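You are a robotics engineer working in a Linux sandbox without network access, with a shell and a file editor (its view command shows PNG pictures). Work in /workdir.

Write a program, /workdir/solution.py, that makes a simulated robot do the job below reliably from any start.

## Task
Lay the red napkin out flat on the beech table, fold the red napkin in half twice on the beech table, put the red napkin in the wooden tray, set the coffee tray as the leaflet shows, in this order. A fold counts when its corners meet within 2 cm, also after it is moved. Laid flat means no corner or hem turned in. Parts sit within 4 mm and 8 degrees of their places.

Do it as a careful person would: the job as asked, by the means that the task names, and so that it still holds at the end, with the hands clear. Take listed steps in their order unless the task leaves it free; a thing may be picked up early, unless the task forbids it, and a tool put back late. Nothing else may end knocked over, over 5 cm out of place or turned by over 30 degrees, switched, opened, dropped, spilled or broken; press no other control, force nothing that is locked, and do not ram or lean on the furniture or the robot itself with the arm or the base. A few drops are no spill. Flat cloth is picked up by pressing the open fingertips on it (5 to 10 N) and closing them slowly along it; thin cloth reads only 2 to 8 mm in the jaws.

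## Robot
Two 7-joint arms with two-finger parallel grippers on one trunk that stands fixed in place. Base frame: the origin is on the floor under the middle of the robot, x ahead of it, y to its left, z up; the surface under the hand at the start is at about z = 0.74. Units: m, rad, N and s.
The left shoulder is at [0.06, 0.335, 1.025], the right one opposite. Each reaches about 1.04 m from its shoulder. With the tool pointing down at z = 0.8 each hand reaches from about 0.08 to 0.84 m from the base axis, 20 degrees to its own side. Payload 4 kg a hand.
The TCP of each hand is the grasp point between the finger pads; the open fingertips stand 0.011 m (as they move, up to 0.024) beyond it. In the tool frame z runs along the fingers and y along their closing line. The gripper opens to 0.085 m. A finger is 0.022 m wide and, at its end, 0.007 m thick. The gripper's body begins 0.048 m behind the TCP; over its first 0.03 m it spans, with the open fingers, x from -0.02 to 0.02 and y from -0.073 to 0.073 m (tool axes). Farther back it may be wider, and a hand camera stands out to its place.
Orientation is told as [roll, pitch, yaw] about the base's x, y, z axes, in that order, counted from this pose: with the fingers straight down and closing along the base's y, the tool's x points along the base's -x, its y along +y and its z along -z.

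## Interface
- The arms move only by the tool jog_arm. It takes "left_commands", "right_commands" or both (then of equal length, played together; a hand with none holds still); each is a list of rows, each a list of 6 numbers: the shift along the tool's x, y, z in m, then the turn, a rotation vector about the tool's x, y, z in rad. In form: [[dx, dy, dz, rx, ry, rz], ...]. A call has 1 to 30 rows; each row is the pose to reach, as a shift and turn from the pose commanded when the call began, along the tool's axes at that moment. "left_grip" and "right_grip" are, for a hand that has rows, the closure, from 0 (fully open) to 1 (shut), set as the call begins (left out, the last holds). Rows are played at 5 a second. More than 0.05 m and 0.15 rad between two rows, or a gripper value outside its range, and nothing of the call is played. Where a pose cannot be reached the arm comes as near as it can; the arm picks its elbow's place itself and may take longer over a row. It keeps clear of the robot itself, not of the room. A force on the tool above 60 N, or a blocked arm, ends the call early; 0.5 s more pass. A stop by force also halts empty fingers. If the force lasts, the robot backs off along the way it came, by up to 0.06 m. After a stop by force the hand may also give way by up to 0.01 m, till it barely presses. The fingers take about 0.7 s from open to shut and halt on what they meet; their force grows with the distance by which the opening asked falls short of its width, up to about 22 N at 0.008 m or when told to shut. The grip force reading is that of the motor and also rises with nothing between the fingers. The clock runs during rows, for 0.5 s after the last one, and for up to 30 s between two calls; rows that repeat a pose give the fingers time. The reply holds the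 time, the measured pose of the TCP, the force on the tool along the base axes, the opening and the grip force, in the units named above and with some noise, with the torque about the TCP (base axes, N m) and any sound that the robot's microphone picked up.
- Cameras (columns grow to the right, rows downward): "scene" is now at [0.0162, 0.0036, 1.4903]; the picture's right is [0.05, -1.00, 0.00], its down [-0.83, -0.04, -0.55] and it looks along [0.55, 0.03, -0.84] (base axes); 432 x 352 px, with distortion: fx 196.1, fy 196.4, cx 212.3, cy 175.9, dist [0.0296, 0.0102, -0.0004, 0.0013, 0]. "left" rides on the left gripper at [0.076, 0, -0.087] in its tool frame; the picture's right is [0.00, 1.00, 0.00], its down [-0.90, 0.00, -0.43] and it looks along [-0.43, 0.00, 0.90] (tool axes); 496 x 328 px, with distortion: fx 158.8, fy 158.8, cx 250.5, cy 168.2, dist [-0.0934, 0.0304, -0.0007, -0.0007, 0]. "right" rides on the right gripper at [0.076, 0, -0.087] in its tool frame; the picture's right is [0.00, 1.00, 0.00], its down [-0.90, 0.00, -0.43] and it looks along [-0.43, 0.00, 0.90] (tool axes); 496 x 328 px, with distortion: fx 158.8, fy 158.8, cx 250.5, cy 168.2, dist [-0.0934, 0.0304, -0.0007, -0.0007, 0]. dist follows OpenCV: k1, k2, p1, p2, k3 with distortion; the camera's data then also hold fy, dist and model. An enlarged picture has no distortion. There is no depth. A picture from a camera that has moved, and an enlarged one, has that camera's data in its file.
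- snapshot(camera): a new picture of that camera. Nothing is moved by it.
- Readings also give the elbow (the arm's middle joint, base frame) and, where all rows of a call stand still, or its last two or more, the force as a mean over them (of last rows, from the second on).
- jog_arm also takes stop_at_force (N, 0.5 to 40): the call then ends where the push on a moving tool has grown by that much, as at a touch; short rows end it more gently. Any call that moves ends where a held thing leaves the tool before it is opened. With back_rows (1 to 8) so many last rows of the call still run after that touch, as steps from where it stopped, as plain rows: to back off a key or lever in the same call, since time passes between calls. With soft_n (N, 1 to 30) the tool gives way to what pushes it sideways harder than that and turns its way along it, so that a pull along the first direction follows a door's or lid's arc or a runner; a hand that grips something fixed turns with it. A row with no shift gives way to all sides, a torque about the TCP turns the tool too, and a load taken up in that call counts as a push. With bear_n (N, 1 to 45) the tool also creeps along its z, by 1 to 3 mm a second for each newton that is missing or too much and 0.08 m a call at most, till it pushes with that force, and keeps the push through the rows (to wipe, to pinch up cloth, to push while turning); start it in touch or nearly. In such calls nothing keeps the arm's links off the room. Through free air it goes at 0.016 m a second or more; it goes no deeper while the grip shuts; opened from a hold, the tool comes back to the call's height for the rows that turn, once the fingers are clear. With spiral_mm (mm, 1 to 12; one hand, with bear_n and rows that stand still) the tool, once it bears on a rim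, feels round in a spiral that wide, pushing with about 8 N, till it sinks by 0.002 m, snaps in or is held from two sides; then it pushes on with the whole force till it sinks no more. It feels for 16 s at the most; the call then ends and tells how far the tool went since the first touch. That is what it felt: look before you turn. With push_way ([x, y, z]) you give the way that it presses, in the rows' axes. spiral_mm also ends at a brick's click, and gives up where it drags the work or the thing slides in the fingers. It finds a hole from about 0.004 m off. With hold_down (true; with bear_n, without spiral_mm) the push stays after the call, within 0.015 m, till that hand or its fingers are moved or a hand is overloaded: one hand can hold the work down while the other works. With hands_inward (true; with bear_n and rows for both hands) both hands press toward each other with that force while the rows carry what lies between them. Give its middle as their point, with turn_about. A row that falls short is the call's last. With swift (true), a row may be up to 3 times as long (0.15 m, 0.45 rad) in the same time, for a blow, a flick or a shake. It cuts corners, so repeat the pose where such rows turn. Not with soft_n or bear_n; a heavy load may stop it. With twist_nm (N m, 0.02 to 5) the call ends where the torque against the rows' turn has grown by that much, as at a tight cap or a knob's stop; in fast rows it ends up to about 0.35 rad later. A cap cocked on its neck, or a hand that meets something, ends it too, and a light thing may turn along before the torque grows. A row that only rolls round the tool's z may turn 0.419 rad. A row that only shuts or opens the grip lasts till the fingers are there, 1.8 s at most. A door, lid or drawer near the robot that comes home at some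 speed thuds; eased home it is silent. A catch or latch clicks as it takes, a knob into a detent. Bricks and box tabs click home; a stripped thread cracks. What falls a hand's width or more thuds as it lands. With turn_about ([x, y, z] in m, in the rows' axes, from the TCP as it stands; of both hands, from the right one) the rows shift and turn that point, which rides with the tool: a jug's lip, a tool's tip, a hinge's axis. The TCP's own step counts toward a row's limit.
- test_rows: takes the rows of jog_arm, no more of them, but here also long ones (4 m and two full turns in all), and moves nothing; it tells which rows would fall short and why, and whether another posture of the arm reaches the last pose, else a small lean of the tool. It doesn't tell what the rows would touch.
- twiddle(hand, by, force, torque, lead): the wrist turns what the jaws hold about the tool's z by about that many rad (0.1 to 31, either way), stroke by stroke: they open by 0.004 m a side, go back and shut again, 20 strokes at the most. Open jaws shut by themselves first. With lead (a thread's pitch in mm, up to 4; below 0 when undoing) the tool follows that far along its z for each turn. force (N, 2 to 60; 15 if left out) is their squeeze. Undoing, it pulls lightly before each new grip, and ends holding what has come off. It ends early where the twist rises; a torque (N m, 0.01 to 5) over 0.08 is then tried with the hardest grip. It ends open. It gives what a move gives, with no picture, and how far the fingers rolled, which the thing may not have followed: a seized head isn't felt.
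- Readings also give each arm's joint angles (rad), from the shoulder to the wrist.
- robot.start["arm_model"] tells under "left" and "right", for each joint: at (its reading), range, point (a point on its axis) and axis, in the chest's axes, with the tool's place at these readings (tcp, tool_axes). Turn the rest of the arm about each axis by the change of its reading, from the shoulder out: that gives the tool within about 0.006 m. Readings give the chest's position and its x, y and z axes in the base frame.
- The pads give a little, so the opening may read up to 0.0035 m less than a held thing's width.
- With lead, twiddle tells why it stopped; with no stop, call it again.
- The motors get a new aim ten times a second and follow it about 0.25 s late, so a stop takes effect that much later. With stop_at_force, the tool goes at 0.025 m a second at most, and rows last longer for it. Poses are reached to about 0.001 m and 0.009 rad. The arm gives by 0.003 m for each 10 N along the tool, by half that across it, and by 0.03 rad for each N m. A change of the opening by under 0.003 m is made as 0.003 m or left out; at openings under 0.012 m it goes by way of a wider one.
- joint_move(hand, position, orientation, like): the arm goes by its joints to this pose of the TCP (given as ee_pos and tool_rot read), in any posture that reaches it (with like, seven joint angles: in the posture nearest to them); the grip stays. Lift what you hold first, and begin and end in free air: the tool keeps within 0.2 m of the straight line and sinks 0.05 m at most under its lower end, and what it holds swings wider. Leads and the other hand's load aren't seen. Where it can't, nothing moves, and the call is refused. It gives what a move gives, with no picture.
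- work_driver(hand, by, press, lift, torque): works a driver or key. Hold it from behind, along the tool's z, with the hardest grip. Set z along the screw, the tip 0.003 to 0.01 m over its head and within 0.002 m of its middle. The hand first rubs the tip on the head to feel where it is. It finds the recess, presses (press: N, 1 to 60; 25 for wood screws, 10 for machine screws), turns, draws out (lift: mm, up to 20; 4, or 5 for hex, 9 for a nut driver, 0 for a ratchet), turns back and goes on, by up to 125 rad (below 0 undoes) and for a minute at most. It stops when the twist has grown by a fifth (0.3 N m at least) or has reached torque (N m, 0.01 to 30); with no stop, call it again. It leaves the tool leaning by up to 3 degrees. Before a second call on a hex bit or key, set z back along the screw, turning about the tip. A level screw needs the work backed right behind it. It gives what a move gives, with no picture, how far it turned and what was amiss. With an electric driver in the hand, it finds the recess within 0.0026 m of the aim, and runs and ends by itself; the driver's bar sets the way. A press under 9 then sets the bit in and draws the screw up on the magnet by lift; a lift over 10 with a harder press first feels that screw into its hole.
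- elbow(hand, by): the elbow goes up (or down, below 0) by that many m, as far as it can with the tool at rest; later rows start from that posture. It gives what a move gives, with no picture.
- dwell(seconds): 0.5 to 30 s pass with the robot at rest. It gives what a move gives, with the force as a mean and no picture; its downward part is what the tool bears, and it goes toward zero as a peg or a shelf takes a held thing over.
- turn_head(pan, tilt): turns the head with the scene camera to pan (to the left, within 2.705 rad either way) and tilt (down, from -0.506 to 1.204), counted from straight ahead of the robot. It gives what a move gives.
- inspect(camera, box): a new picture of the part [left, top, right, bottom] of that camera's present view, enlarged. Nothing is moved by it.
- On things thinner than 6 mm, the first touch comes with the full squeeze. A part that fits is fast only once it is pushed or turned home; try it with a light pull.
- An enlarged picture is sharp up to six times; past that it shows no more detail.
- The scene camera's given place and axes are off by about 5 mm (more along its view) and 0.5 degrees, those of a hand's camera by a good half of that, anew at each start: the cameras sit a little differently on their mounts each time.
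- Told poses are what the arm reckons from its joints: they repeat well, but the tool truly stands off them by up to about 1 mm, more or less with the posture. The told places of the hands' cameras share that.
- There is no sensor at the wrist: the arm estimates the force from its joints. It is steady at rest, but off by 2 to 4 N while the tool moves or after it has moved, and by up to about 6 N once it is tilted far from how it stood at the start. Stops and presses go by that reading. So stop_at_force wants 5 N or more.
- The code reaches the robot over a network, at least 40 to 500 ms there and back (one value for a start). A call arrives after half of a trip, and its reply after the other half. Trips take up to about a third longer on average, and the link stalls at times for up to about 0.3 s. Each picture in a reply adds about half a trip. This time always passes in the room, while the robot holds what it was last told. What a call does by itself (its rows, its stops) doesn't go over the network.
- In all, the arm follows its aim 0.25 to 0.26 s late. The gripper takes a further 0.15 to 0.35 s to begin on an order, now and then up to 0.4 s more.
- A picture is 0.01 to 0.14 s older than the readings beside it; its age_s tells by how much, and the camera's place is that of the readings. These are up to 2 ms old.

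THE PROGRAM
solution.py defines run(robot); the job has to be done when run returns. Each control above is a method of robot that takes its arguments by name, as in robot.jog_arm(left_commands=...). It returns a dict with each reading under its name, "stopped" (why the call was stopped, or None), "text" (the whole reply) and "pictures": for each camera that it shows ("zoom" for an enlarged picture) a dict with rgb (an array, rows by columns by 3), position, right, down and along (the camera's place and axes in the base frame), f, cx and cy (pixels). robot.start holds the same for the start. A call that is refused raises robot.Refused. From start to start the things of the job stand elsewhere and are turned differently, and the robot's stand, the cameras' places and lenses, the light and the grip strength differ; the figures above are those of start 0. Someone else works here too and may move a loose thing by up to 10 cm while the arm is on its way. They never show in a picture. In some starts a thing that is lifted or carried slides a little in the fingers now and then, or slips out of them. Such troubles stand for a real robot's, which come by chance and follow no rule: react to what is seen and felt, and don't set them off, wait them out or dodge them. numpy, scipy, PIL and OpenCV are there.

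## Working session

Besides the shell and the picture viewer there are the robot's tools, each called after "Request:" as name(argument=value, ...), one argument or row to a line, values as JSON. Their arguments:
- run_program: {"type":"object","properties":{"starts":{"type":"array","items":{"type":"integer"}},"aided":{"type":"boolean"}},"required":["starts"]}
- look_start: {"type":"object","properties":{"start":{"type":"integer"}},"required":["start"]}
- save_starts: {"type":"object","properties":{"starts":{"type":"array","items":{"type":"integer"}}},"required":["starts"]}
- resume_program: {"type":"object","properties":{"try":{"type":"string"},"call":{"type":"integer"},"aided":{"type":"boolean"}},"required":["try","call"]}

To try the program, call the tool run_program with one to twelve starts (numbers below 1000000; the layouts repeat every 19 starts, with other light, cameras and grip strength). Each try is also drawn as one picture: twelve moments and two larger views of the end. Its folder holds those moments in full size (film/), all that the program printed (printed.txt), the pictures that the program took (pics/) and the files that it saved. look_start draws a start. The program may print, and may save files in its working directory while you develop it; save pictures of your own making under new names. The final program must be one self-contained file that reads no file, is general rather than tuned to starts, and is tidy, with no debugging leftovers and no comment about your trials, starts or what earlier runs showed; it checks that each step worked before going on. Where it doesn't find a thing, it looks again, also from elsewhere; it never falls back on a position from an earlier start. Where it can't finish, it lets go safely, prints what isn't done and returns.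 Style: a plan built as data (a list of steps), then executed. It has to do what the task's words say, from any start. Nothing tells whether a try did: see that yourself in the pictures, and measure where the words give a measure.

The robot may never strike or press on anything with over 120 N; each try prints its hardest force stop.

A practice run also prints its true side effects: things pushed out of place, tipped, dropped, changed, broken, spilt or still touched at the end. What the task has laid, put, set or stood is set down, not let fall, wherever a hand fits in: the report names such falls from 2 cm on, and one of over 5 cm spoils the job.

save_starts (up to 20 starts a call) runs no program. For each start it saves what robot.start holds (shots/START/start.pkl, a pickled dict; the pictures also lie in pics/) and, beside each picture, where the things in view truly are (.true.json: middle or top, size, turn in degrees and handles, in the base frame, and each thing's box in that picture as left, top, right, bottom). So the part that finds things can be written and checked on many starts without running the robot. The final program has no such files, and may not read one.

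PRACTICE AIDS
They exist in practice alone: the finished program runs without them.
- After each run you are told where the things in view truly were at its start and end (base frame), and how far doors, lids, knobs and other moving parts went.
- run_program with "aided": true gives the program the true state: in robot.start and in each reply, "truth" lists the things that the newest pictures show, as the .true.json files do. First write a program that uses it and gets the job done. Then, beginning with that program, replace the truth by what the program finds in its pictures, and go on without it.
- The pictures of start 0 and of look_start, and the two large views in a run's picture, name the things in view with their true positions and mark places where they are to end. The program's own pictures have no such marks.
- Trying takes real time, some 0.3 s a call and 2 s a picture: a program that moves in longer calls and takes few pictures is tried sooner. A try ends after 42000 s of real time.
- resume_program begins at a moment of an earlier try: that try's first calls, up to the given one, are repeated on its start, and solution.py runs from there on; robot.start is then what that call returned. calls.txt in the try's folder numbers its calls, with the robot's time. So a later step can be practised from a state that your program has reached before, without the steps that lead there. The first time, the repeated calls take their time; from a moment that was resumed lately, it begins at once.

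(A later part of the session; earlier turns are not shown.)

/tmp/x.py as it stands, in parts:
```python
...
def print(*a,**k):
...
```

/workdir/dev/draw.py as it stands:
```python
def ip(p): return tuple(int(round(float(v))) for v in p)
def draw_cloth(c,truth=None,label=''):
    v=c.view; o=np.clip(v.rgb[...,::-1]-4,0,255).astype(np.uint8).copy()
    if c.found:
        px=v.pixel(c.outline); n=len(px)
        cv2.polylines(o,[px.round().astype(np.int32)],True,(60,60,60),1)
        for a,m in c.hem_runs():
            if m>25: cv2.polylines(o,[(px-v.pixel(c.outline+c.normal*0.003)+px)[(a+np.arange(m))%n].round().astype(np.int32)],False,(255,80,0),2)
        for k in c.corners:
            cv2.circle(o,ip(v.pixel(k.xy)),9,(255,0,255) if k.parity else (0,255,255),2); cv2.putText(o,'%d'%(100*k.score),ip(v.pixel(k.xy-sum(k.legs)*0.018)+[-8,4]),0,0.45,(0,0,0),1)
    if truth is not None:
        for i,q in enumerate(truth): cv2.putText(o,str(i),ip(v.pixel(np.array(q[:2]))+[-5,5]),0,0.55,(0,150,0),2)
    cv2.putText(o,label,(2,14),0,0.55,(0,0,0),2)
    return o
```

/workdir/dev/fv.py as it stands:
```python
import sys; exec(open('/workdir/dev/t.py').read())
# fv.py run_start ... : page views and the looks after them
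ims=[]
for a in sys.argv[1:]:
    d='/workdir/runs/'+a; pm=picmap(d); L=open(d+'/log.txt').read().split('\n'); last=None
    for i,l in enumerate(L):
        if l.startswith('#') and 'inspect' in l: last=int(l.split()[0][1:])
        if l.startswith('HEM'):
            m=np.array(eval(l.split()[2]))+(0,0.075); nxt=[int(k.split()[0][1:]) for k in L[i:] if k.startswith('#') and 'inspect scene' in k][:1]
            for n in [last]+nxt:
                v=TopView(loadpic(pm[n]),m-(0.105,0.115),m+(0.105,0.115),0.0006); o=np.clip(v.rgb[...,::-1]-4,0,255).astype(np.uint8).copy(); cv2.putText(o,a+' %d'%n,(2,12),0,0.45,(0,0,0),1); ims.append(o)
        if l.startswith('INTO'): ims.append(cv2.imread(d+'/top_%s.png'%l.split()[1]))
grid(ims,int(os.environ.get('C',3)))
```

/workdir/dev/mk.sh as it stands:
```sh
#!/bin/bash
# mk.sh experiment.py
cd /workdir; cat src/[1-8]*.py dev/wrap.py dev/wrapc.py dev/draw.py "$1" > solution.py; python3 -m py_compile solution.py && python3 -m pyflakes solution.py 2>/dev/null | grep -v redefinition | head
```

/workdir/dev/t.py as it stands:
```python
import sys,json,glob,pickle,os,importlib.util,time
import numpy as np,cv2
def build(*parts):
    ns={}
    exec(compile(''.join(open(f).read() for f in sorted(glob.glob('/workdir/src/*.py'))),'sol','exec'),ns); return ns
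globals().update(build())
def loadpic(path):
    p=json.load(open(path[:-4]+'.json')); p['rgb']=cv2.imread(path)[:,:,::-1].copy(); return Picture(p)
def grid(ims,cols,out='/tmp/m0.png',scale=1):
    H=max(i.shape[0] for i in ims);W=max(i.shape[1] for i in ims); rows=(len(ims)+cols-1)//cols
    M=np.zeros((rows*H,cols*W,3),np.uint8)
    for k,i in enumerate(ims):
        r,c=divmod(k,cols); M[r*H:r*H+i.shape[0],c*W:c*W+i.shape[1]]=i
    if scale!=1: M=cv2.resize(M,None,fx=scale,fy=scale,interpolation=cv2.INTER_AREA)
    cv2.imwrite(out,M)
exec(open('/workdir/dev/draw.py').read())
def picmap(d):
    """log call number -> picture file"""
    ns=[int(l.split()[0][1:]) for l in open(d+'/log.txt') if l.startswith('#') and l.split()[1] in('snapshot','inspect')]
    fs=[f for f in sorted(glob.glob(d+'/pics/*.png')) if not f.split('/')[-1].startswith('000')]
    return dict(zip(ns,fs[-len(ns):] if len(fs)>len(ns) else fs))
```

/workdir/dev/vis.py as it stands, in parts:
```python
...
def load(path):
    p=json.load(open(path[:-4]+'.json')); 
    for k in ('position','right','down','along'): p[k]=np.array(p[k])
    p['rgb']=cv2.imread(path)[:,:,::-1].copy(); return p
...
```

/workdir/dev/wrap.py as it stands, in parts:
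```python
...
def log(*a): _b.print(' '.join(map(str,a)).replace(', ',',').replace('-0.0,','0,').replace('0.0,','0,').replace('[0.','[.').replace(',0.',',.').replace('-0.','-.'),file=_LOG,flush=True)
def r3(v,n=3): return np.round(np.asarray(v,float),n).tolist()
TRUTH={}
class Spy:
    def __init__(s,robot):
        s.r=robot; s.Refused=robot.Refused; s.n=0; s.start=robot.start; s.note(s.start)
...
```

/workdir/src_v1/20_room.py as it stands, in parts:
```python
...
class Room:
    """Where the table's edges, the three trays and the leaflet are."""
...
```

View /tmp/m0.png

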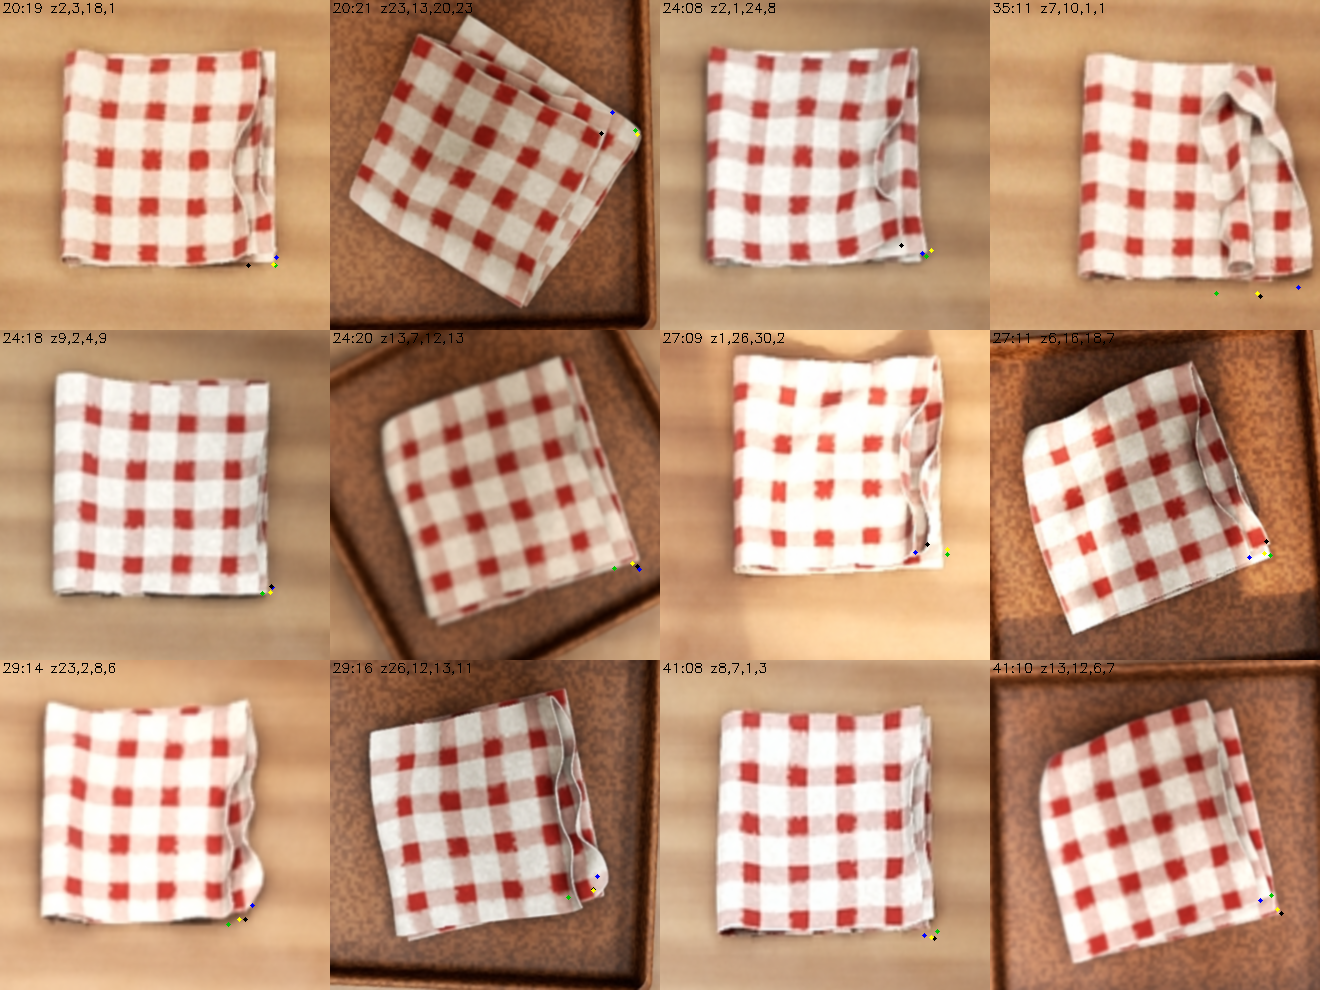

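```bash
cd /workdir; ls -t dev | tr '\n' ' '; ls old; ls runs | sed 's/_.*//' | uniq -c | tr '\n' ' '; for d in old/src_021 old/src_033; do echo "--- $d"; sed -n '/^def put_away/,$p' $d/45_fold.py; done; ls *.md notes* 2>/dev/null
```

```text
zq.py wa.py fl2.py su.py fl.py rt.py wrap.py nn.py cy2.py pk.py fv.py x1.py ex.sh x2.py pg.py w1.py wrapc.py lb.py lk.py x0.py mock.py n1.py pb.py cs.py puck.py near.py zs.py cyc.py m.py draw.py rg.py fg.py mk.sh ec.py tg.py tp3.py tp2.py k2.py tp.py cal.pkl cal.py k.py e8body.py v.sh show.sh e7.py e6.py e5.py e4.py t.py e3.py ik.py vis.py tops.py e2.py base.py mont.py src_021
src_033
src_039
      1 002       4 003      10 004      12 005       1 006      12 007       1 008       1 009       1 010       1 011       1 012       1 013       1 014      12 015      12 016       1 017       1 018       1 019       1 020       1 021       1 022       1 023       1 024       1 025       1 026       1 027       1 028       1 029       1 030       1 031       6 032      12 033       1 034       1 035       1 036       1 037       1 038       1 039      12 040 --- old/src_021
def put_away(job):
    def in_wooden_tray():
        tray = job.room.things["wooden tray"]
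        return tray.centre, unit(np.pi / 2 + wrap(tray.yaw, np.pi / 2)), TABLE_Z + 0.005

    look_at_wooden_tray(job)
    move_folded(job, in_wooden_tray)
--- old/src_033
def put_away(job):
    """Scoop the folded napkin up by the left end of its far crease, and tow it over the rim into the wooden tray."""
    rig, tray = job.rig, look_at_wooden_tray(job)
    for cloth in views_of(job, (NAPKIN / 2, NAPKIN / 2)):
        line = side_middles(cloth)[2]
        forward = turned(line, -np.pi / 2)
        tips = scoop(job, cloth, cloth.edge_towards(cloth.frame()[0] - 0.024 * line, forward), forward, heading(line))
        if tips is not None:
            break
    straight = heading(tray.centre - tips)
    travel = straight + np.clip(wrap(tray.yaw + np.pi / 4 - straight, np.pi / 2), -0.3, 0.3)
    end, yaw = tray.centre + 0.055 * unit(travel + 0.15), travel + np.pi / 4
    path = [fingertips_at(tips + 0.02 * (line + forward), 0.78, heading(line) + 0.2)]
    path += [fingertips_at(end - back * unit(travel), z, yaw)
             for back, z in ((0.2, 0.79), (0.1, 0.79), (0.04, 0.775), (0.0, TRAY_FLOOR_Z + 0.011))]
    lead_left(job, path, speed=0.1, spin=0.5, rest=1)
    outward = unit(yaw - np.pi / 2)
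    for gap in (0.016, 0.032, 0.048):
        rig.move({"left": shifted(rig.aim["left"], xy=0.008 * outward)}, {"left": gap}, speed=0.025, go_on=True)
    rig.move({"left": shifted(rig.aim["left"], 0.06)}, speed=0.12, go_on=True)
    iron(job, end + SCOOP_DEPTH * outward, outward, yaw, TRAY_FLOOR_Z)
    if not corners_meet(job, look_into_tray(job), end - 0.1 * outward + 0.024 * unit(yaw)):
        raise StepFailed("the napkin does not lie folded in the wooden tray")
```

```bash
cd /workdir; python3 - <<'E'
exec(open('dev/t.py').read())
ims=[cv2.imread('runs/040_start%s/top_%s.png'%tuple(a.split(':'))) for a in '32:03 32:04 32:07 32:11 36:09 36:11 38:11 38:12 20:08 20:09 27:04 36:08'.split()]
grid([cv2.resize(i,None,fx=0.7,fy=0.7,interpolation=cv2.INTER_AREA) for i in ims],4)
E
grep -E "like|NEAR" runs/040_start20/log.txt | sed -n 12,30p
```

```text
NEAR True {'left': [-7.0,-14.0],'right': [-11.0,-7.0]}
  like 0.92
  like 0.99
NEAR True {'left': [-2.0,-3.0],'right': [-3.0,-6.0]}
  like 0.96
  like 0.96
NEAR True {'left': [-2.0,-4.0],'right': [-2.0,-2.0]}
  like 0.92
  like 0.99
NEAR True {'left': [-4.0,-4.0],'right': [-3.0,-6.0]}
  like 0.90
  like 0.96
NEAR True {'left': [-3.0,-3.0],'right': [-4.0,-5.0]}
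  like 0.92
  like 0.97
NEAR True {'left': [-3.0,-4.0],'right': [-4.0,-7.0]}
  like 0.89
  like 0.96
NEAR True {'left': [-3.0,-2.0],'right': [-5.0,-7.0]}
```

View /tmp/m0.png

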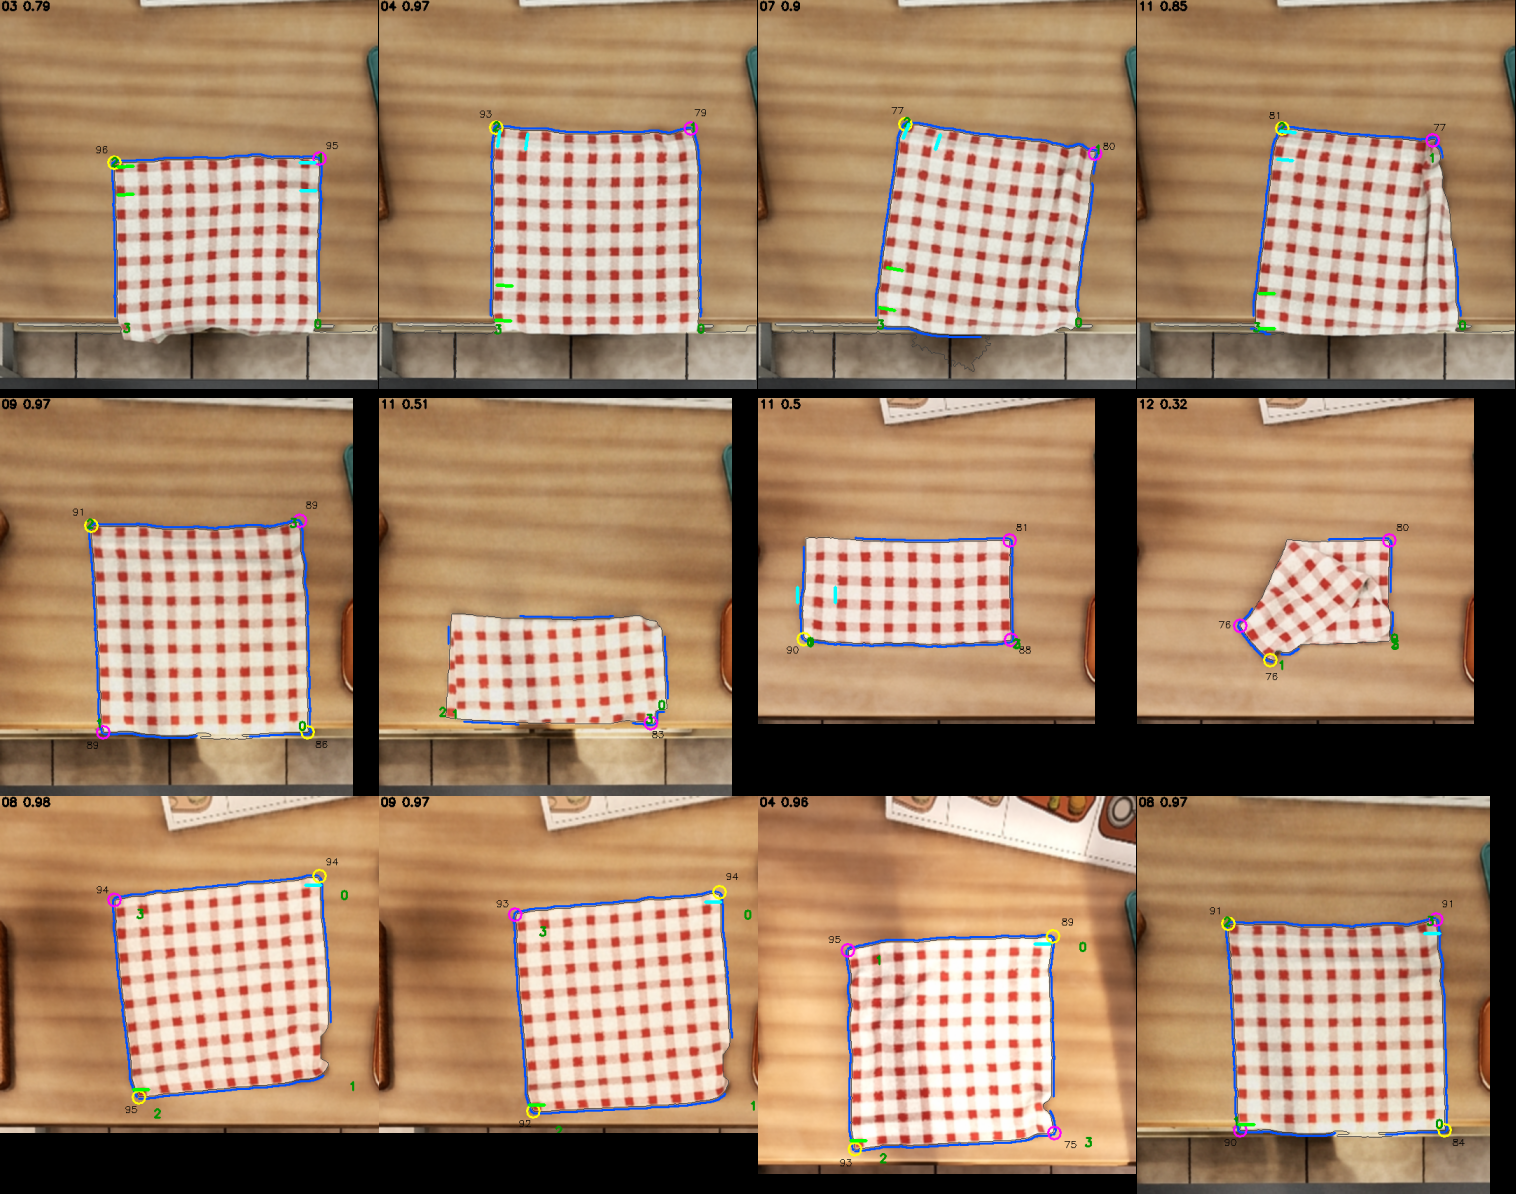

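```bash
cd /workdir; for s in 20 27 36; do echo == $s; grep -B6 "NEAR False" runs/040_start$s/log.txt | cut -c1-330; done; sed -n '/^def iron/,/^def put_away/p' old/src_033/45_fold.py
```

```text
== 20
TAKE {'left': ('fold',[.253,.191],90,.0),'right': ('fold',[.545,-.056],-90,.0)}
#122 jog_ 7 {'swift': True,'left_grip': 1.0,'right_grip': 1.0} t 211.1  L [.253,.19,.869] [0,0,1.58] F[0,-2.0,1.0] gap 0.0 q[.1,.2,-.6,2.4,.2,.6,.7] R [.545,-.056,.866] [-.01,0,-1.57] F[0,0,-1.0] gap 0.0 q[.1,.9,-.8,1.3,.6,1.2,.6]
#123 snapshot left
  like 0.48
#124 snapshot right
  like 0.36
NEAR False {'left': [0,.0],'right': [0,.0]}
--
#132 jog_ 5 {'bear_n': 5} t 223.1  L [.496,.189,.764] [0,0,1.57] F[-2.0,-4.0,3.0] gap 0.0 q[.1,.8,-.3,1.8,.3,.6,1.0] R [.238,-.116,.765] [0,0,-1.57] F[-1.0,1.0,3.0] gap 0.0 q[.5,.6,-.5,2.4,.9,.3,-.2]
#133 jog_ 3 {} t 224.4  L [.496,.19,.844] [0,0,1.58] F[0,-1.0,-1.0] gap 0.0 q[.1,.6,-.3,1.7,.3,.8,1.0] R [.238,-.117,.844] [0,0,-1.57] F[-1.0,0,-1.0] gap 0.0 q[.2,.4,-.8,2.3,.6,.6,.1]
TAKE {'left': ('fold',[.231,.167],90,.0),'right': ('fold',[.521,-.085],-90,.0)}
#134 jog_ 7 {'swift': True,'left_grip': 1.0,'right_grip': 1.0} t 226.7  L [.232,.168,.869] [0,0,1.57] F[1.0,0,1.0] gap 0.0 q[.3,.2,-.5,2.4,.2,.6,.6] R [.52,-.086,.867] [0,0,-1.57] F[0,0,.0] gap 0.0 q[.1,.8,-.8,1.5,.6,1.1,.6]
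#135 snapshot left
  like 0.33
NEAR False {'left': [0,.0],'right': [0,.0]}
== 27
#67 jog_ 6 {'bear_n': 5} t 144.3  L [.509,.134,.764] [0,0,1.56] F[-5.0,-3.0,6.0] gap 0.0 q[.2,.8,-.3,1.7,.4,.7,.9] R [.232,-.151,.765] [0,0,-1.57] F[0,-2.0,4.0] gap 0.0 q[.5,.6,-.4,2.5,1.1,.2,-.4]
#68 jog_ 3 {} t 146.0  L [.51,.136,.842] [0,0,1.57] F[-2.0,2.0,-3.0] gap 0.0 q[.2,.7,-.4,1.6,.3,.9,.9] R [.233,-.15,.844] [.01,0,-1.57] F[-1.0,-3.0,1.0] gap 0.0 q[.1,.4,-.9,2.4,.6,.6,.1]
TAKE {'left': ('fold',[.222,.141],90,.0),'right': ('fold',[.503,-.122],-90,.0)}
#69 jog_ 7 {'swift': True,'left_grip': 1.0,'right_grip': 1.0} t 148.6  L [.223,.142,.867] [0,0,1.57] F[-1.0,0,-1.0] gap 0.0 q[.4,.2,-.6,2.4,.2,.6,.5] R [.503,-.121,.868] [0,0,-1.57] F[-3.0,-2.0,1.0] gap 0.0 q[-.1,.8,-.9,1.6,.7,1.1,.6]
#70 snapshot left
  like 0.33
NEAR False {'left': [0,.0],'right': [0,.0]}
== 36
     ['stops so far: 1']
TAKE {'left': ('fold',[.239,.119],90,.0),'right': ('fold',[.511,-.147],-90,.0)}
#123 jog_ 7 {'swift': True,'left_grip': 1.0,'right_grip': 1.0} t 229.9  L [.238,.119,.87] [0,0,1.57] F[-3.0,0,1.0] gap 0.0 q[.3,.3,-.7,2.3,.3,.7,.3] R [.511,-.146,.869] [0,0,-1.57] F[2.0,1.0,2.0] gap 0.0 q[0,.7,-.7,1.6,.5,1.0,.8]
     ['stops so far: 1']
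#124 snapshot left
  like 0.37
NEAR False {'left': [0,.0],'right': [0,.0]}
def iron(job, edge, outward, yaw, floor):
    """Run the shut fingertips out to this edge, just over the folded napkin, to take out the ridge left by the jaws."""
    first, last = (fingertips_at(edge - inset * outward, floor + 0.008, yaw) for inset in (0.062, 0.014))
    job.rig.dash({"left": shifted(first, 0.05)}, {"left": 0.0})
    lead_left(job, [first, last], speed=0.08, rest=1)
    lead_left(job, [shifted(last, 0.08)], speed=0.15)


def draw_page_home(job, crease, line, first_stripe):
    """Watch the turned half's stripes from above, and draw it on till its hem will come to lie on the hem below."""
    rig = job.rig
    rig.dash({"right": pose(crease - 0.016 * line, 1.03, heading(line) - np.pi)}, {"right": FULL_GAP})
    low, high = crease - (0.13, 0.06), crease + (0.13, 0.22)
    for _ in range(3):
        cloth = see_cloth(job, rig.enlarge("right", level_corners(low, high)), low, high)
        if not cloth.found:
            break
        edge = crease + line * np.percentile((cloth.outline - crease) @ line, 95)
        short = shortfall(cloth.first_stripe(edge, -line, PAGE_DEPTH), first_stripe)
        if short < 0.003:
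            break
        rig.move({"left": shifted(rig.aim["left"], xy=short * line)}, speed=0.05, rest=1, go_on=True)
    job.park(["right"])


def fold_again(job):
    """Scoop up the folded strip's right end, and turn it over onto the left end like a page."""
    rig = job.rig
    for cloth in views_of(job, (NAPKIN / 2, NAPKIN)):
        left, right, line = side_middles(cloth)
        yaw = heading(line) + np.pi / 2
        tips = scoop(job, cloth, right, -line, yaw)
        if tips is not None:
            break
    radius = length(left - right) / 2 - SCOOP_DEPTH
    crease = tips + radius * line
    lead_left(job, [fingertips_at(crease + part * radius * line, z, yaw, lean * line) for part, z, lean in FOLD_ARC],
              speed=0.12, rest=1)
    draw_page_home(job, crease, line, cloth.first_stripe(right, line, PAGE_DEPTH))
    lean = FOLD_ARC[-1][2]
    for gap in (0.025, 0.05):
        rig.move({"left": shifted(rig.aim["left"], 0.0125 * np.sin(lean), -0.0125 * np.cos(lean) * line)}, {"left": gap},
                 speed=0.03, go_on=True)
    rig.move({"left": shifted(rig.aim["left"], 0.003, 0.04 * line)}, speed=0.06, go_on=True)
    rig.move({"left": shifted(rig.aim["left"], 0.08, 0.01 * line)}, speed=0.15, go_on=True)
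    hem, nearer = crease + (radius + SCOOP_DEPTH) * line, turned(line, np.pi / 2)
    for aside in (0.0, 0.055):
        iron(job, hem + aside * nearer, line, yaw, TABLE_Z)
    if not corners_meet(job, look_at_napkin(job), hem + NAPKIN / 4 * nearer):
        raise StepFailed("the second fold is not true")


def put_away(job):
```

```bash
cd /workdir; cat > dev/fe.py <<'E'
exec(open('/workdir/dev/t.py').read())
import re
for d in sorted(glob.glob('/workdir/runs/040_*'))+sorted(glob.glob('/workdir/runs/033_*')):
    pm=picmap(d); L=open(d+'/log.txt').read().split('\n'); s=int(d.split('start')[1])
    n=[int(l.split()[0][1:]) for l in L if 'snapshot scene' in l][0]
    T={t['name']:t for t in json.load(open('/workdir/shots/%d/pics/000_scene.true.json'%(s%19)))['things']}
    r=Room(loadpic(pm[n])); tf=[v for k,v in T.items() if 'table' in k][0]; tf=(tf.get('centre') or tf.get('top'))[0]-0.395
    sh=[v for l in L if l.startswith('NEAR True') for v in eval(l[10:]).values()]
    print(d[-12:],'front est-true %.0f'%(1000*(r.front-tf)),'tf %.3f'%tf,'tray est-true',(1000*(r.things['wooden tray'].centre-T['wooden tray']['centre'][:2])).round(),'shifts',np.median(sh,0) if sh else '',np.abs(sh).max(0) if sh else '')
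E
python3 dev/fe.py; grep -E "^(LOOK|TRUE|TAKE|NEAR)" runs/040_start20/log.txt | sed -n 28,44p | cut -c1-260; grep -n "left the tool" runs/040_start*/log.txt | cut -c1-170
```

```text
/040_start20 front est-true 5 tf 0.205 tray est-true [ 2. -5.] shifts [-3.5 -4. ] [11. 14.]
/040_start24 front est-true -3 tf 0.205 tray est-true [-3.  5.] shifts [-6. -2.] [13.  5.]
/040_start27 front est-true -11 tf 0.205 tray est-true [  0. -13.] shifts [  6. -15.] [ 8. 17.]
/040_start29 front est-true 5 tf 0.205 tray est-true [ 9. -4.] shifts [ 2. -2.] [ 9. 10.]
/040_start32 front est-true -93 tf 0.255 tray est-true [-5. -7.] shifts [-1. -2.] [5. 4.]
/040_start35 front est-true 11 tf 0.255 tray est-true [15. -9.] shifts [-1. -2.] [9. 8.]
/040_start36 front est-true -85 tf 0.255 tray est-true [12. 13.] shifts [2. 6.] [ 9. 15.]
/040_start38 front est-true 9 tf 0.205 tray est-true [ 1. -1.] shifts [-9. -7.] [17. 13.]
/040_start41 front est-true 7 tf 0.255 tray est-true [12. 10.] shifts [0. 5.] [15. 10.]
/040_start42 front est-true 5 tf 0.205 tray est-true [-1. -7.] shifts [-9.5 -4. ] [17.  8.]
/040_start45 front est-true -3 tf 0.205 tray est-true [-1. 14.] shifts [0.5 3. ] [11. 13.]
/040_start49 front est-true -3 tf 0.205 tray est-true [-13.  -0.] shifts [-15.5   0. ] [17. 11.]
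/033_start39 front est-true 5 tf 0.205 tray est-true [ 2. -1.] shifts [-5. -2.] [15. 12.]
/033_start40 front est-true 13 tf 0.205 tray est-true [3. 6.] shifts [-8.  2.] [17.  7.]
/033_start43 front est-true 13 tf 0.205 tray est-true [9. 1.] shifts [-7. -1.] [16.  8.]
/033_start44 front est-true 9 tf 0.205 tray est-true [3. 4.] shifts [-11.   1.] [17.  8.]
/033_start46 front est-true 13 tf 0.205 tray est-true [20.  3.] shifts [1.5 1. ] [16.  6.]
/033_start47 front est-true 9 tf 0.205 tray est-true [16. 12.] shifts [ 4. 12.] [13. 17.]
/033_start48 front est-true 5 tf 0.205 tray est-true [ 5. -0.] shifts [-4. -2.] [17.  9.]
/033_start50 front est-true 9 tf 0.205 tray est-true [24. 21.] shifts [10.  9.] [15. 15.]
/033_start51 front est-true 19 tf 0.255 tray est-true [27.  1.] shifts [1. 4.] [10.  6.]
/033_start53 front est-true -7 tf 0.205 tray est-true [ -7. -14.] shifts [-8.  1.] [17. 16.]
/033_start54 front est-true 7 tf 0.255 tray est-true [11.  3.] shifts [-5. -3.] [17.  8.]
/033_start55 front est-true -1 tf 0.255 tray est-true [-4.  5.] shifts [-3.  3.] [16.  9.]
NEAR True {'left': [-3.0,-3.0],'right': [-4.0,-5.0]}
LOOK 07 call 100 t 167.9 area 0.863 hem 0.83 sides [.241,.294,.27,.295] bulge 0.011 blunt [3,2,14,3] corners [([.303,.252],.95,0),([.529,-.076],.81,1)]
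TRUE 07 0.85 0.763 [[.498,-.08,.748],[.272,-.04,.759],[.299,.247,.746],[.493,.211,.742]] [197,229,288,291,334,382]
TAKE {'left': ('corner',[.325,.232],78,.04),'right': ('hem',[.288,.008],-7,.05)}
NEAR True {'left': [-3.0,-4.0],'right': [-4.0,-7.0]}
LOOK 08 call 114 t 198.5 area 0.951 hem 0.91 sides [.286,.284,.287,.298] bulge 0.014 blunt [6,5,15,2] corners [([.524,.228],.94,1),([.242,.194],.95,0),([.558,-.064],.95,0)]
TRUE 08 0.96 0.754 [[.554,-.068,.741],[.284,-.083,.75],[.239,.19,.741],[.523,.225,.741]] [270,276,286,294,389,407]
TAKE {'left': ('fold',[.518,.221],90,.0),'right': ('fold',[.278,-.072],-90,.0)}
NEAR True {'left': [-3.0,-2.0],'right': [-5.0,-7.0]}
TAKE {'left': ('fold',[.253,.191],90,.0),'right': ('fold',[.545,-.056],-90,.0)}
NEAR False {'left': [0,.0],'right': [0,.0]}
LOOK 09 call 126 t 214.2 area 0.973 hem 0.93 sides [.286,.292,.295,.295] bulge 0.013 blunt [4,5,19,0] corners [([.503,.197],.94,1),([.222,.172],.93,0),([.535,-.095],.95,0)]
TRUE 09 0.98 0.757 [[.53,-.099,.741],[.257,-.111,.757],[.218,.168,.741],[.503,.193,.741]] [273,281,286,293,391,410]
TAKE {'left': ('fold',[.497,.189],90,.0),'right': ('fold',[.246,-.104],-90,.0)}
NEAR True {'left': [-4.0,-3.0],'right': [-4.0,-7.0]}
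TAKE {'left': ('fold',[.231,.167],90,.0),'right': ('fold',[.521,-.085],-90,.0)}
NEAR False {'left': [0,.0],'right': [0,.0]}
runs/040_start42/log.txt:82:#56 jog_ 8 {'swift': True} t 129.1 stopped in row 4 (right hand): the held thing left the tool; the commanded pose is now the measured one R [
runs/040_start42/log.txt:83:     ['stopped in row 4 (right hand): the held thing left the tool; the commanded pose is now the measured one']
```

```bash
cd /workdir; for s in 38 35; do echo == $s; n=$([ $s = 38 ] && echo 11 || echo 10); sed -n "/^LOOK $n/,/^LOOK $((n+1))/p" runs/040_start$s/log.txt | grep -v "stops so far" | sed 's/ q\[[^]]*\]//g' | cut -c1-200; done; C=4 python3 dev/fv.py 040_start38 040_start35 040_start27 040_start29
```

```text
== 38
LOOK 11 call 134 t 260.1 area 0.497 hem 0.83 sides [.146,.298,.145,.29] bulge 0.005 blunt [-2,7,2,0] corners [([.316,.266],.91,0),([.315,-.031],.88,1),([.457,-.028],.81,1)]
TRUE 11 0.5 0.752 [[.311,.257,.744],[.31,.257,.741],[.309,-.037,.741],[.308,-.038,.741]] [1,1,294,294,295,295]
TAKE {'right': ('fold',[.379,.248],-180,.054)}
#135 jog_ 11 {'swift': True,'right_grip': 0.36} t 265.5  R [.377,.249,.867] [.05,.06,3.13] F[0,0,-.0] gap 0.0543
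#136 snapshot right
  like 0.94
NEAR True {'right': [-10,-7.0]}
#137 jog_ 5 {} t 267.5  R [.369,.242,.767] [.05,0,3.13] F[-2.0,0,1.0] gap 0.0543
#138 jog_ 5 {'bear_n': 8} t 269.1  R [.369,.243,.761] [.04,0,3.14] F[-2.0,0,6.0] gap 0.0548
#139 jog_ 3 {'bear_n': 8,'right_grip': 0.58} t 270.4  R [.369,.238,.764] [.03,0,3.14] F[-1.0,4.0,7.0] gap 0.0363
#140 jog_ 3 {'bear_n': 8,'right_grip': 0.79} t 272.2  R [.369,.226,.765] [.04,0,3.13] F[-2.0,0,12.0] gap 0.0167
#141 jog_ 3 {'bear_n': 8,'right_grip': 1.0} t 274.0  R [.369,.218,.766] [.04,.01,3.14] F[-1.0,3.0,8.0] gap 0.0064
#142 jog_ 17 {} t 278.2  R [.367,-.016,.77] [-.82,0,3.14] F[0,1.0,-1.0] gap 0.002
#143 jog_ 4 {'swift': True,'left_grip': 0.0} t 280.0  L [.375,.128,1.028] [.01,0,1.57] F[2.0,0,-.0] gap 0.0851
#144 inspect left
SHORT 10.8
#145 jog_ 2 {} t 281.4  R [.367,-.024,.77] [-.82,0,3.14] F[-1.0,1.0,.0] gap 0.002
#146 inspect left
SHORT 5.1
HEM [.372,-.036] [.372,-.033]
TRUE page 0.32 0.775 [[.317,-.027,.757],[.281,.127,.742],[.309,-.036,.741],[.307,-.037,.741]] [2,12,14,158,165,166]
#147 jog_ 8 {'swift': True,'left_grip': 1.0} t 284.3  L [.369,.086,.818] [.65,-.01,3.14] F[2.0,0,2.0] gap 0.0
#148 jog_ 3 {} t 285.6  L [.369,.086,.775] [.65,-.01,3.14] F[2.0,1.0,3.0] gap 0.0
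#149 jog_ 4 {} t 287.1  L [.369,.086,.764] [.65,-.01,3.14] F[2.0,0,4.0] gap 0.0
#150 jog_ 3 {'right_grip': 0.71} t 288.4  R [.367,-.015,.779] [-.81,0,3.14] F[-2.0,0,-2.0] gap 0.0249
#151 jog_ 3 {'right_grip': 0.41} t 289.6  R [.367,-.008,.788] [-.81,0,3.14] F[-1.0,0,-1.0] gap 0.0499
#152 jog_ 7 {} t 291.7  R [.366,-.057,.848] [-.81,0,3.14] F[-2.0,1.0,-.0] gap 0.0499
#153 jog_ 4 {} t 293.2  L [.369,.086,.833] [.65,0,3.14] F[2.0,1.0,2.0] gap 0.0 R [.366,-.058,.918] [-.81,0,3.13] F[-2.0,1.0,-1.0] gap 0.0499
#154 jog_ 10 {'swift': True} t 298.0  L [.421,.4,1.028] [.01,0,1.57] F[0,-1.0,-.0] gap 0.0 R [.42,-.421,1.029] [0,0,-1.58] F[-1.0,0,1.0] gap 0.0499
#155 inspect scene
LOOK 12 call 155 t 298.0 area 0.316 hem 0.37 sides [.179,.224,.142,.144] bulge 0.014 blunt [-3,31,-1,1] corners [([.335,.184],.77,1),([.286,.14],.77,0),([.457,-.029],.81,1)]
== 35
LOOK 10 call 121 t 215.0 area 0.523 hem 0.97 sides [.148,.301,.152,.298] bulge 0.006 blunt [-2,1,2,2] corners [([.496,.184],.89,1),([.345,.188],.74,1),([.337,-.114],.92,0),([.486,-.114],.93,0)]
TRUE 10 0.51 0.753 [[.347,.183,.741],[.35,.177,.746],[.341,-.116,.743],[.344,-.114,.742]] [3,6,291,293,297,299]
TAKE {'right': ('fold',[.411,.167],-181,.054)}
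#122 jog_ 11 {'swift': True,'right_grip': 0.36} t 219.9  R [.41,.168,.862] [.05,0,3.12] F[1.0,2.0,1.0] gap 0.054
#123 snapshot right
  like 0.97
NEAR True {'right': [-1.0,-3.0]}
#124 jog_ 5 {} t 221.8  R [.409,.164,.762] [.05,0,3.12] F[0,1.0,2.0] gap 0.054
#125 jog_ 5 {'bear_n': 8} t 223.5  R [.409,.166,.761] [.04,0,3.12] F[0,1.0,8.0] gap 0.0544
#126 jog_ 3 {'bear_n': 8,'right_grip': 0.58} t 224.7  R [.409,.16,.764] [.03,0,3.13] F[1.0,5.0,8.0] gap 0.0352
#127 jog_ 3 {'bear_n': 8,'right_grip': 0.79} t 226.5  R [.409,.148,.766] [.04,0,3.13] F[0,3.0,10.0] gap 0.0159
#128 jog_ 3 {'bear_n': 8,'right_grip': 1.0} t 228.2  R [.409,.14,.766] [.04,0,3.13] F[1.0,4.0,8.0] gap 0.007
#129 jog_ 17 {} t 232.4  R [.404,-.098,.771] [-.81,0,3.12] F[-1.0,0,3.0] gap 0.0022
#130 jog_ 5 {'swift': True,'left_grip': 0.0} t 234.4  L [.414,.047,1.03] [0,0,1.55] F[0,0,1.0] gap 0.0851
#131 inspect left
SHORT 16.2
#132 jog_ 3 {} t 235.9  R [.404,-.111,.771] [-.81,0,3.12] F[0,0,3.0] gap 0.0022
#133 inspect left
SHORT 3.9
HEM [.41,-.118] [.41,-.11]
TRUE page 0.23 0.787 [[.364,-.079,.764],[.365,-.074,.774],[.341,-.111,.743],[.344,-.109,.741]] [3,5,36,39,40,44]
#134 jog_ 8 {'swift': True,'left_grip': 1.0} t 238.9  L [.408,.008,.821] [.65,0,3.13] F[-1.0,0,-.0] gap 0.0
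#135 jog_ 3 {} t 240.1  L [.408,.008,.778] [.65,0,3.13] F[-1.0,0,.0] gap 0.0
#136 jog_ 4 {} t 241.6  L [.408,.008,.766] [.65,0,3.13] F[-1.0,0,-.0] gap 0.0
#137 jog_ 3 {'right_grip': 0.71} t 242.8  R [.404,-.102,.78] [-.81,0,3.12] F[1.0,-3.0,2.0] gap 0.0252
#138 jog_ 3 {'right_grip': 0.41} t 244.1  R [.404,-.094,.79] [-.81,0,3.12] F[0,-2.0,2.0] gap 0.0503
#139 jog_ 7 {} t 246.1  R [.403,-.144,.849] [-.81,0,3.12] F[1.0,-2.0,2.0] gap 0.0503
#140 jog_ 4 {} t 247.6  L [.408,.008,.836] [.65,0,3.13] F[-2.0,-1.0,1.0] gap 0.0 R [.403,-.144,.92] [-.81,0,3.12] F[1.0,-2.0,2.0] gap 0.0503
#141 jog_ 10 {'swift': True} t 251.9  L [.421,.401,1.03] [0,.01,1.57] F[0,1.0,.0] gap 0.0 R [.421,-.42,1.03] [0,0,-1.57] F[1.0,2.0,.0] gap 0.0503
#142 inspect scene
LOOK 11 call 142 t 251.9 area 0.260 hem 0.52 sides [.154,.172,.154,.127] bulge 0.007 blunt [1,3,13,0] corners [([.34,.025],.72,1),([.344,-.137],.93,1)]
```

View /tmp/m0.png

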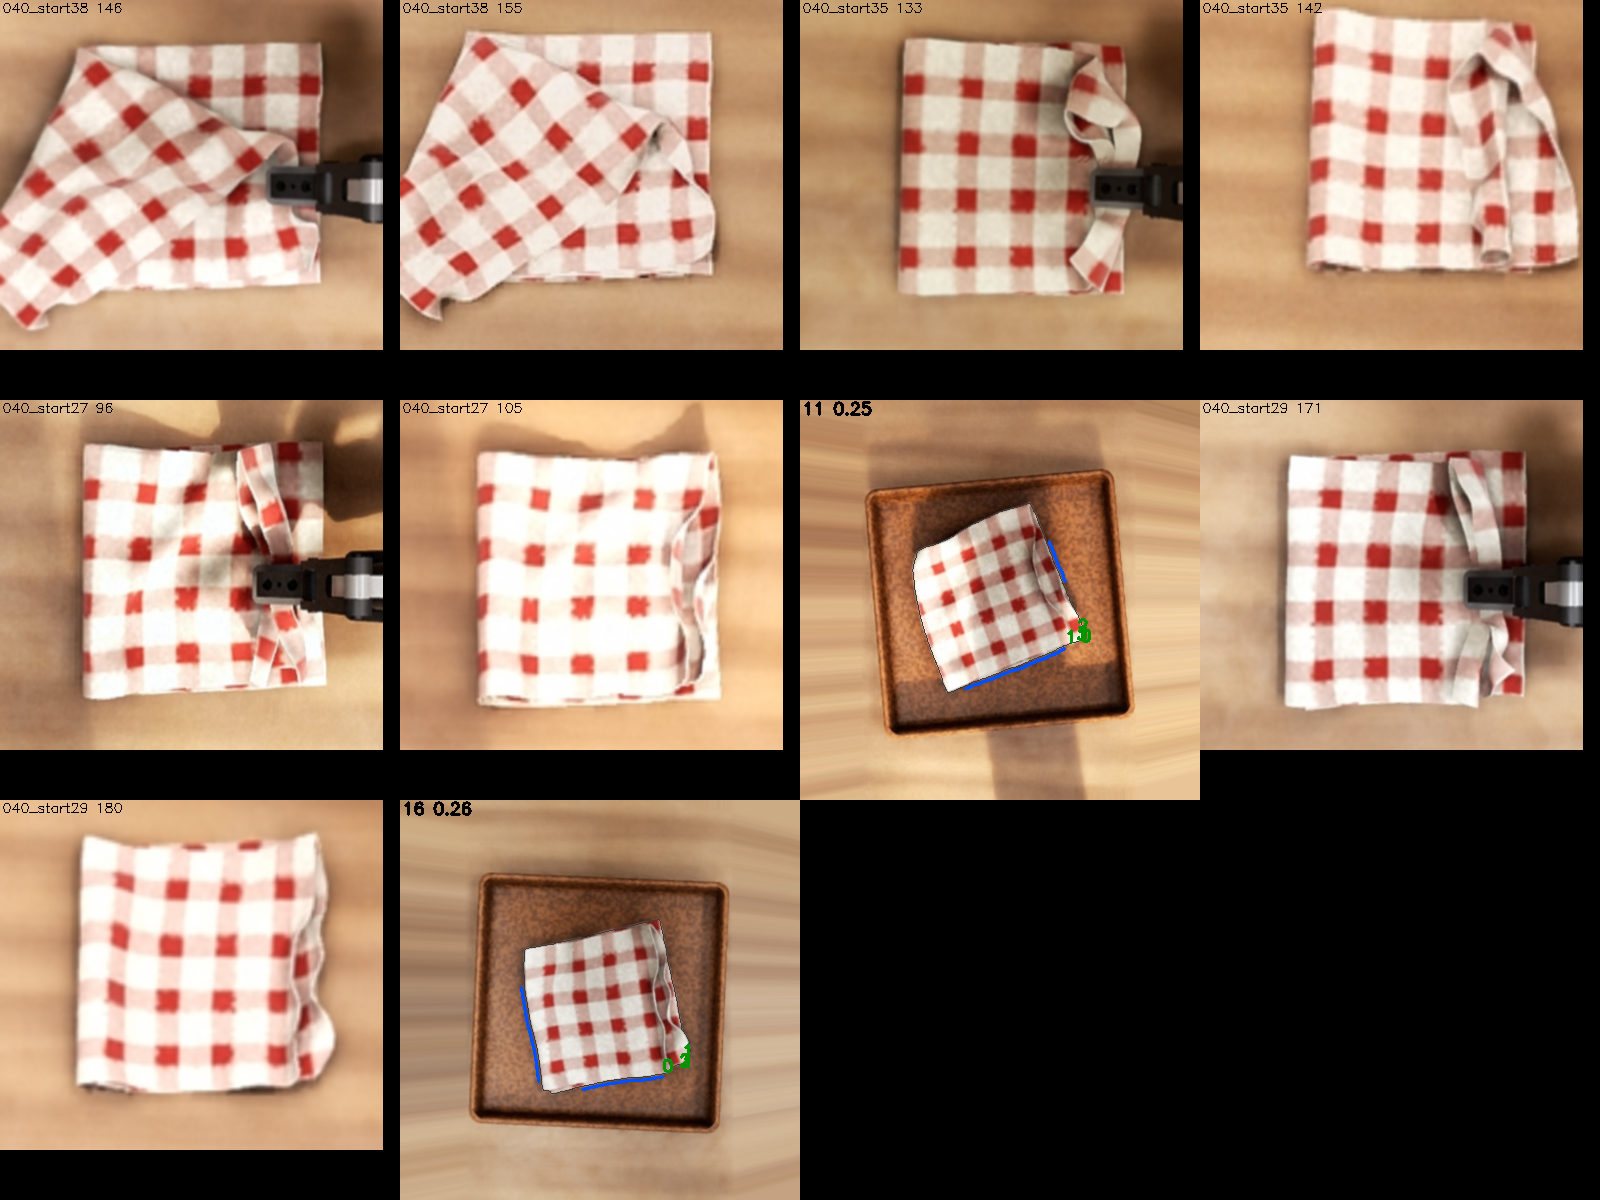

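```bash
cd /workdir; python3 - <<'E'
import glob,re,numpy as np,itertools
for d in sorted(glob.glob('runs/03[2-9]_*')+glob.glob('runs/02[2-9]_*')+glob.glob('runs/03[01]_*')):
    L=open(d+'/log.txt').read().split('\n'); o=[]
    for i,l in enumerate(L):
        if l.startswith(('LOOK','INTO')) and L[i+1].startswith('TRUE'):
            w=l.split(); a=float(w[7]); t=L[i+1].split(); C=np.array(eval(t[4])); m=max(np.linalg.norm((p-q)[:2]) for p,q in itertools.combinations(C,2))
            if 0.2<a<0.3 and m<0.06: 
                s='%s%s:%d z%d'%(w[0][0],w[1],1000*m,1000*np.ptp(C[:,2]))
                if not o or o[-1].split(':')[1]!=s.split(':')[1]: o.append(s)
    if o: print(d[5:],*o,sep=' | ')
E
cat dev/x2.py | head -70; cat dev/ex.sh
```

```text
023_start33 | L02:25 z7 | I06:15 z8 | I07:15 z9
027_start33 | L01:14 z8
028_start33 | L02:10 z9 | I04:32 z10
033_start40 | L18:9 z4
033_start43 | L10:16 z7 | I12:49 z3 | I15:47 z3
033_start46 | L15:55 z3
033_start53 | L17:26 z7 | L20:33 z7 | L22:53 z9 | L23:52 z7
033_start55 | L12:57 z33
034_start33 | L02:16 z13 | I04:8 z10
035_start33 | L02:12 z12 | I04:18 z7
036_start33 | L02:21 z6 | I04:28 z7 | I05:39 z5
039_start33 | L02:14 z14 | I04:22 z10
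def rel(job,tag,pic=True):
    rig=job.rig; P=rig.snapshot('left')
    if pic: cv2.imwrite('top_%s.png'%tag,cv2.resize(P.rgb[:,60:440,::-1],None,fx=1.1,fy=1.1,interpolation=cv2.INTER_CUBIC))
    C=C3(); truth(tag); print(tag,(1000*(C[1:,:2]-C[0,:2])).round().astype(int).tolist(),'z',(1000*(C[:,2]-.74)).round().astype(int).tolist(),'gap %.1f'%(1000*rig.gap('left')),'max',apart()[-1])
def scoop2(job,edge,outward,yaw,lean=0.05,force=8,depth=0.046,drag=0.0,steps=3):
    rig=job.rig; op=depth+0.008
    pinch = Pinch(edge - (depth - op / 2) * outward, yaw, op, lean * outward)
    rig.dash({"left": [pinch.tool("left", 0.16),pinch.tool("left", 0.06)]},{'left':op})
    rig.move({"left": pinch.tool("left", 0.005)}, speed=0.1)
    rig.stay(["left"], rows=5, bear_n=force)
    for gap in op * np.arange(steps)[::-1] / steps:
        rig.move({"left": shifted(rig.aim["left"], xy=-(op/2+drag) / steps * outward)}, {"left": gap}, speed=0.02*(1+2*drag/op), bear_n=force)
    return pinch.spot - (op / 2+drag) * outward
def release(job,way,op=0.048):
    rig=job.rig
    for gap in op*np.array([1,2,3])/3:
        rig.move({"left": shifted(rig.aim["left"], xy=op/6 * way)}, {"left": gap}, speed=0.025, go_on=True)
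    rig.move({"left": shifted(rig.aim["left"], 0.06)}, speed=0.12, go_on=True)
TRAY=np.array([0.375,0.388]); TYAW=np.radians(77)
def side_tow(job,**k):
    line=Y; tips=scoop2(job,np.array([0.357,-0.004]),line,np.pi,**k); rel(job,'A'); depth=k.get('depth',0.046)
    way=unit(TYAW+0.03); end,yaw=TRAY+(NAPKIN/4-depth+0.005)*way, across_yaw('left',way)
    lead(job,'left',[fingertips_at(tips+0.03*line,0.785,np.pi),fingertips_at(end-0.22*way,0.805,yaw)],speed=0.1,spin=0.5,rest=1); rel(job,'B')
    lead(job,'left',[fingertips_at(end-back*way,z,yaw) for back,z in ((0.1,0.805),(0.035,0.777),(0,TRAY_FLOOR_Z+0.011))],speed=0.1,spin=0.5,rest=1); rel(job,'C')
    release(job,way,depth); rel(job,'D')
def corner_tow(job,edge,outward,lead_by,**k):
    yaw0=heading(outward)+np.pi/2
    tips=scoop2(job,edge,outward,yaw0,**k); rel(job,'A'); depth=k.get('depth',0.046)
    travel=np.radians(108); turn=travel-np.pi/4; way=unit(travel); end,yaw=TRAY+lead_by*way,yaw0+turn
    lead(job,'left',[fingertips_at(tips+0.03*unit(0.8),0.78,yaw0),fingertips_at(end-0.24*way,0.795,yaw)],speed=0.1,spin=0.5,rest=1); rel(job,'B')
    lead(job,'left',[fingertips_at(end-back*way,z,yaw) for back,z in ((0.1,0.795),(0.04,0.777),(0,TRAY_FLOOR_Z+0.011))],speed=0.1,spin=0.5,rest=1); rel(job,'C')
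    release(job,turned(outward,turn),depth); rel(job,'D')
CC=np.array([0.431,-0.004])
#!/bin/bash
# ex.sh base.py 'python statement(s)'
cd /workdir; (cat dev/x0.py $1; echo "def body(job):"; echo "    $2") > /tmp/x.py; dev/mk.sh /tmp/x.py
```

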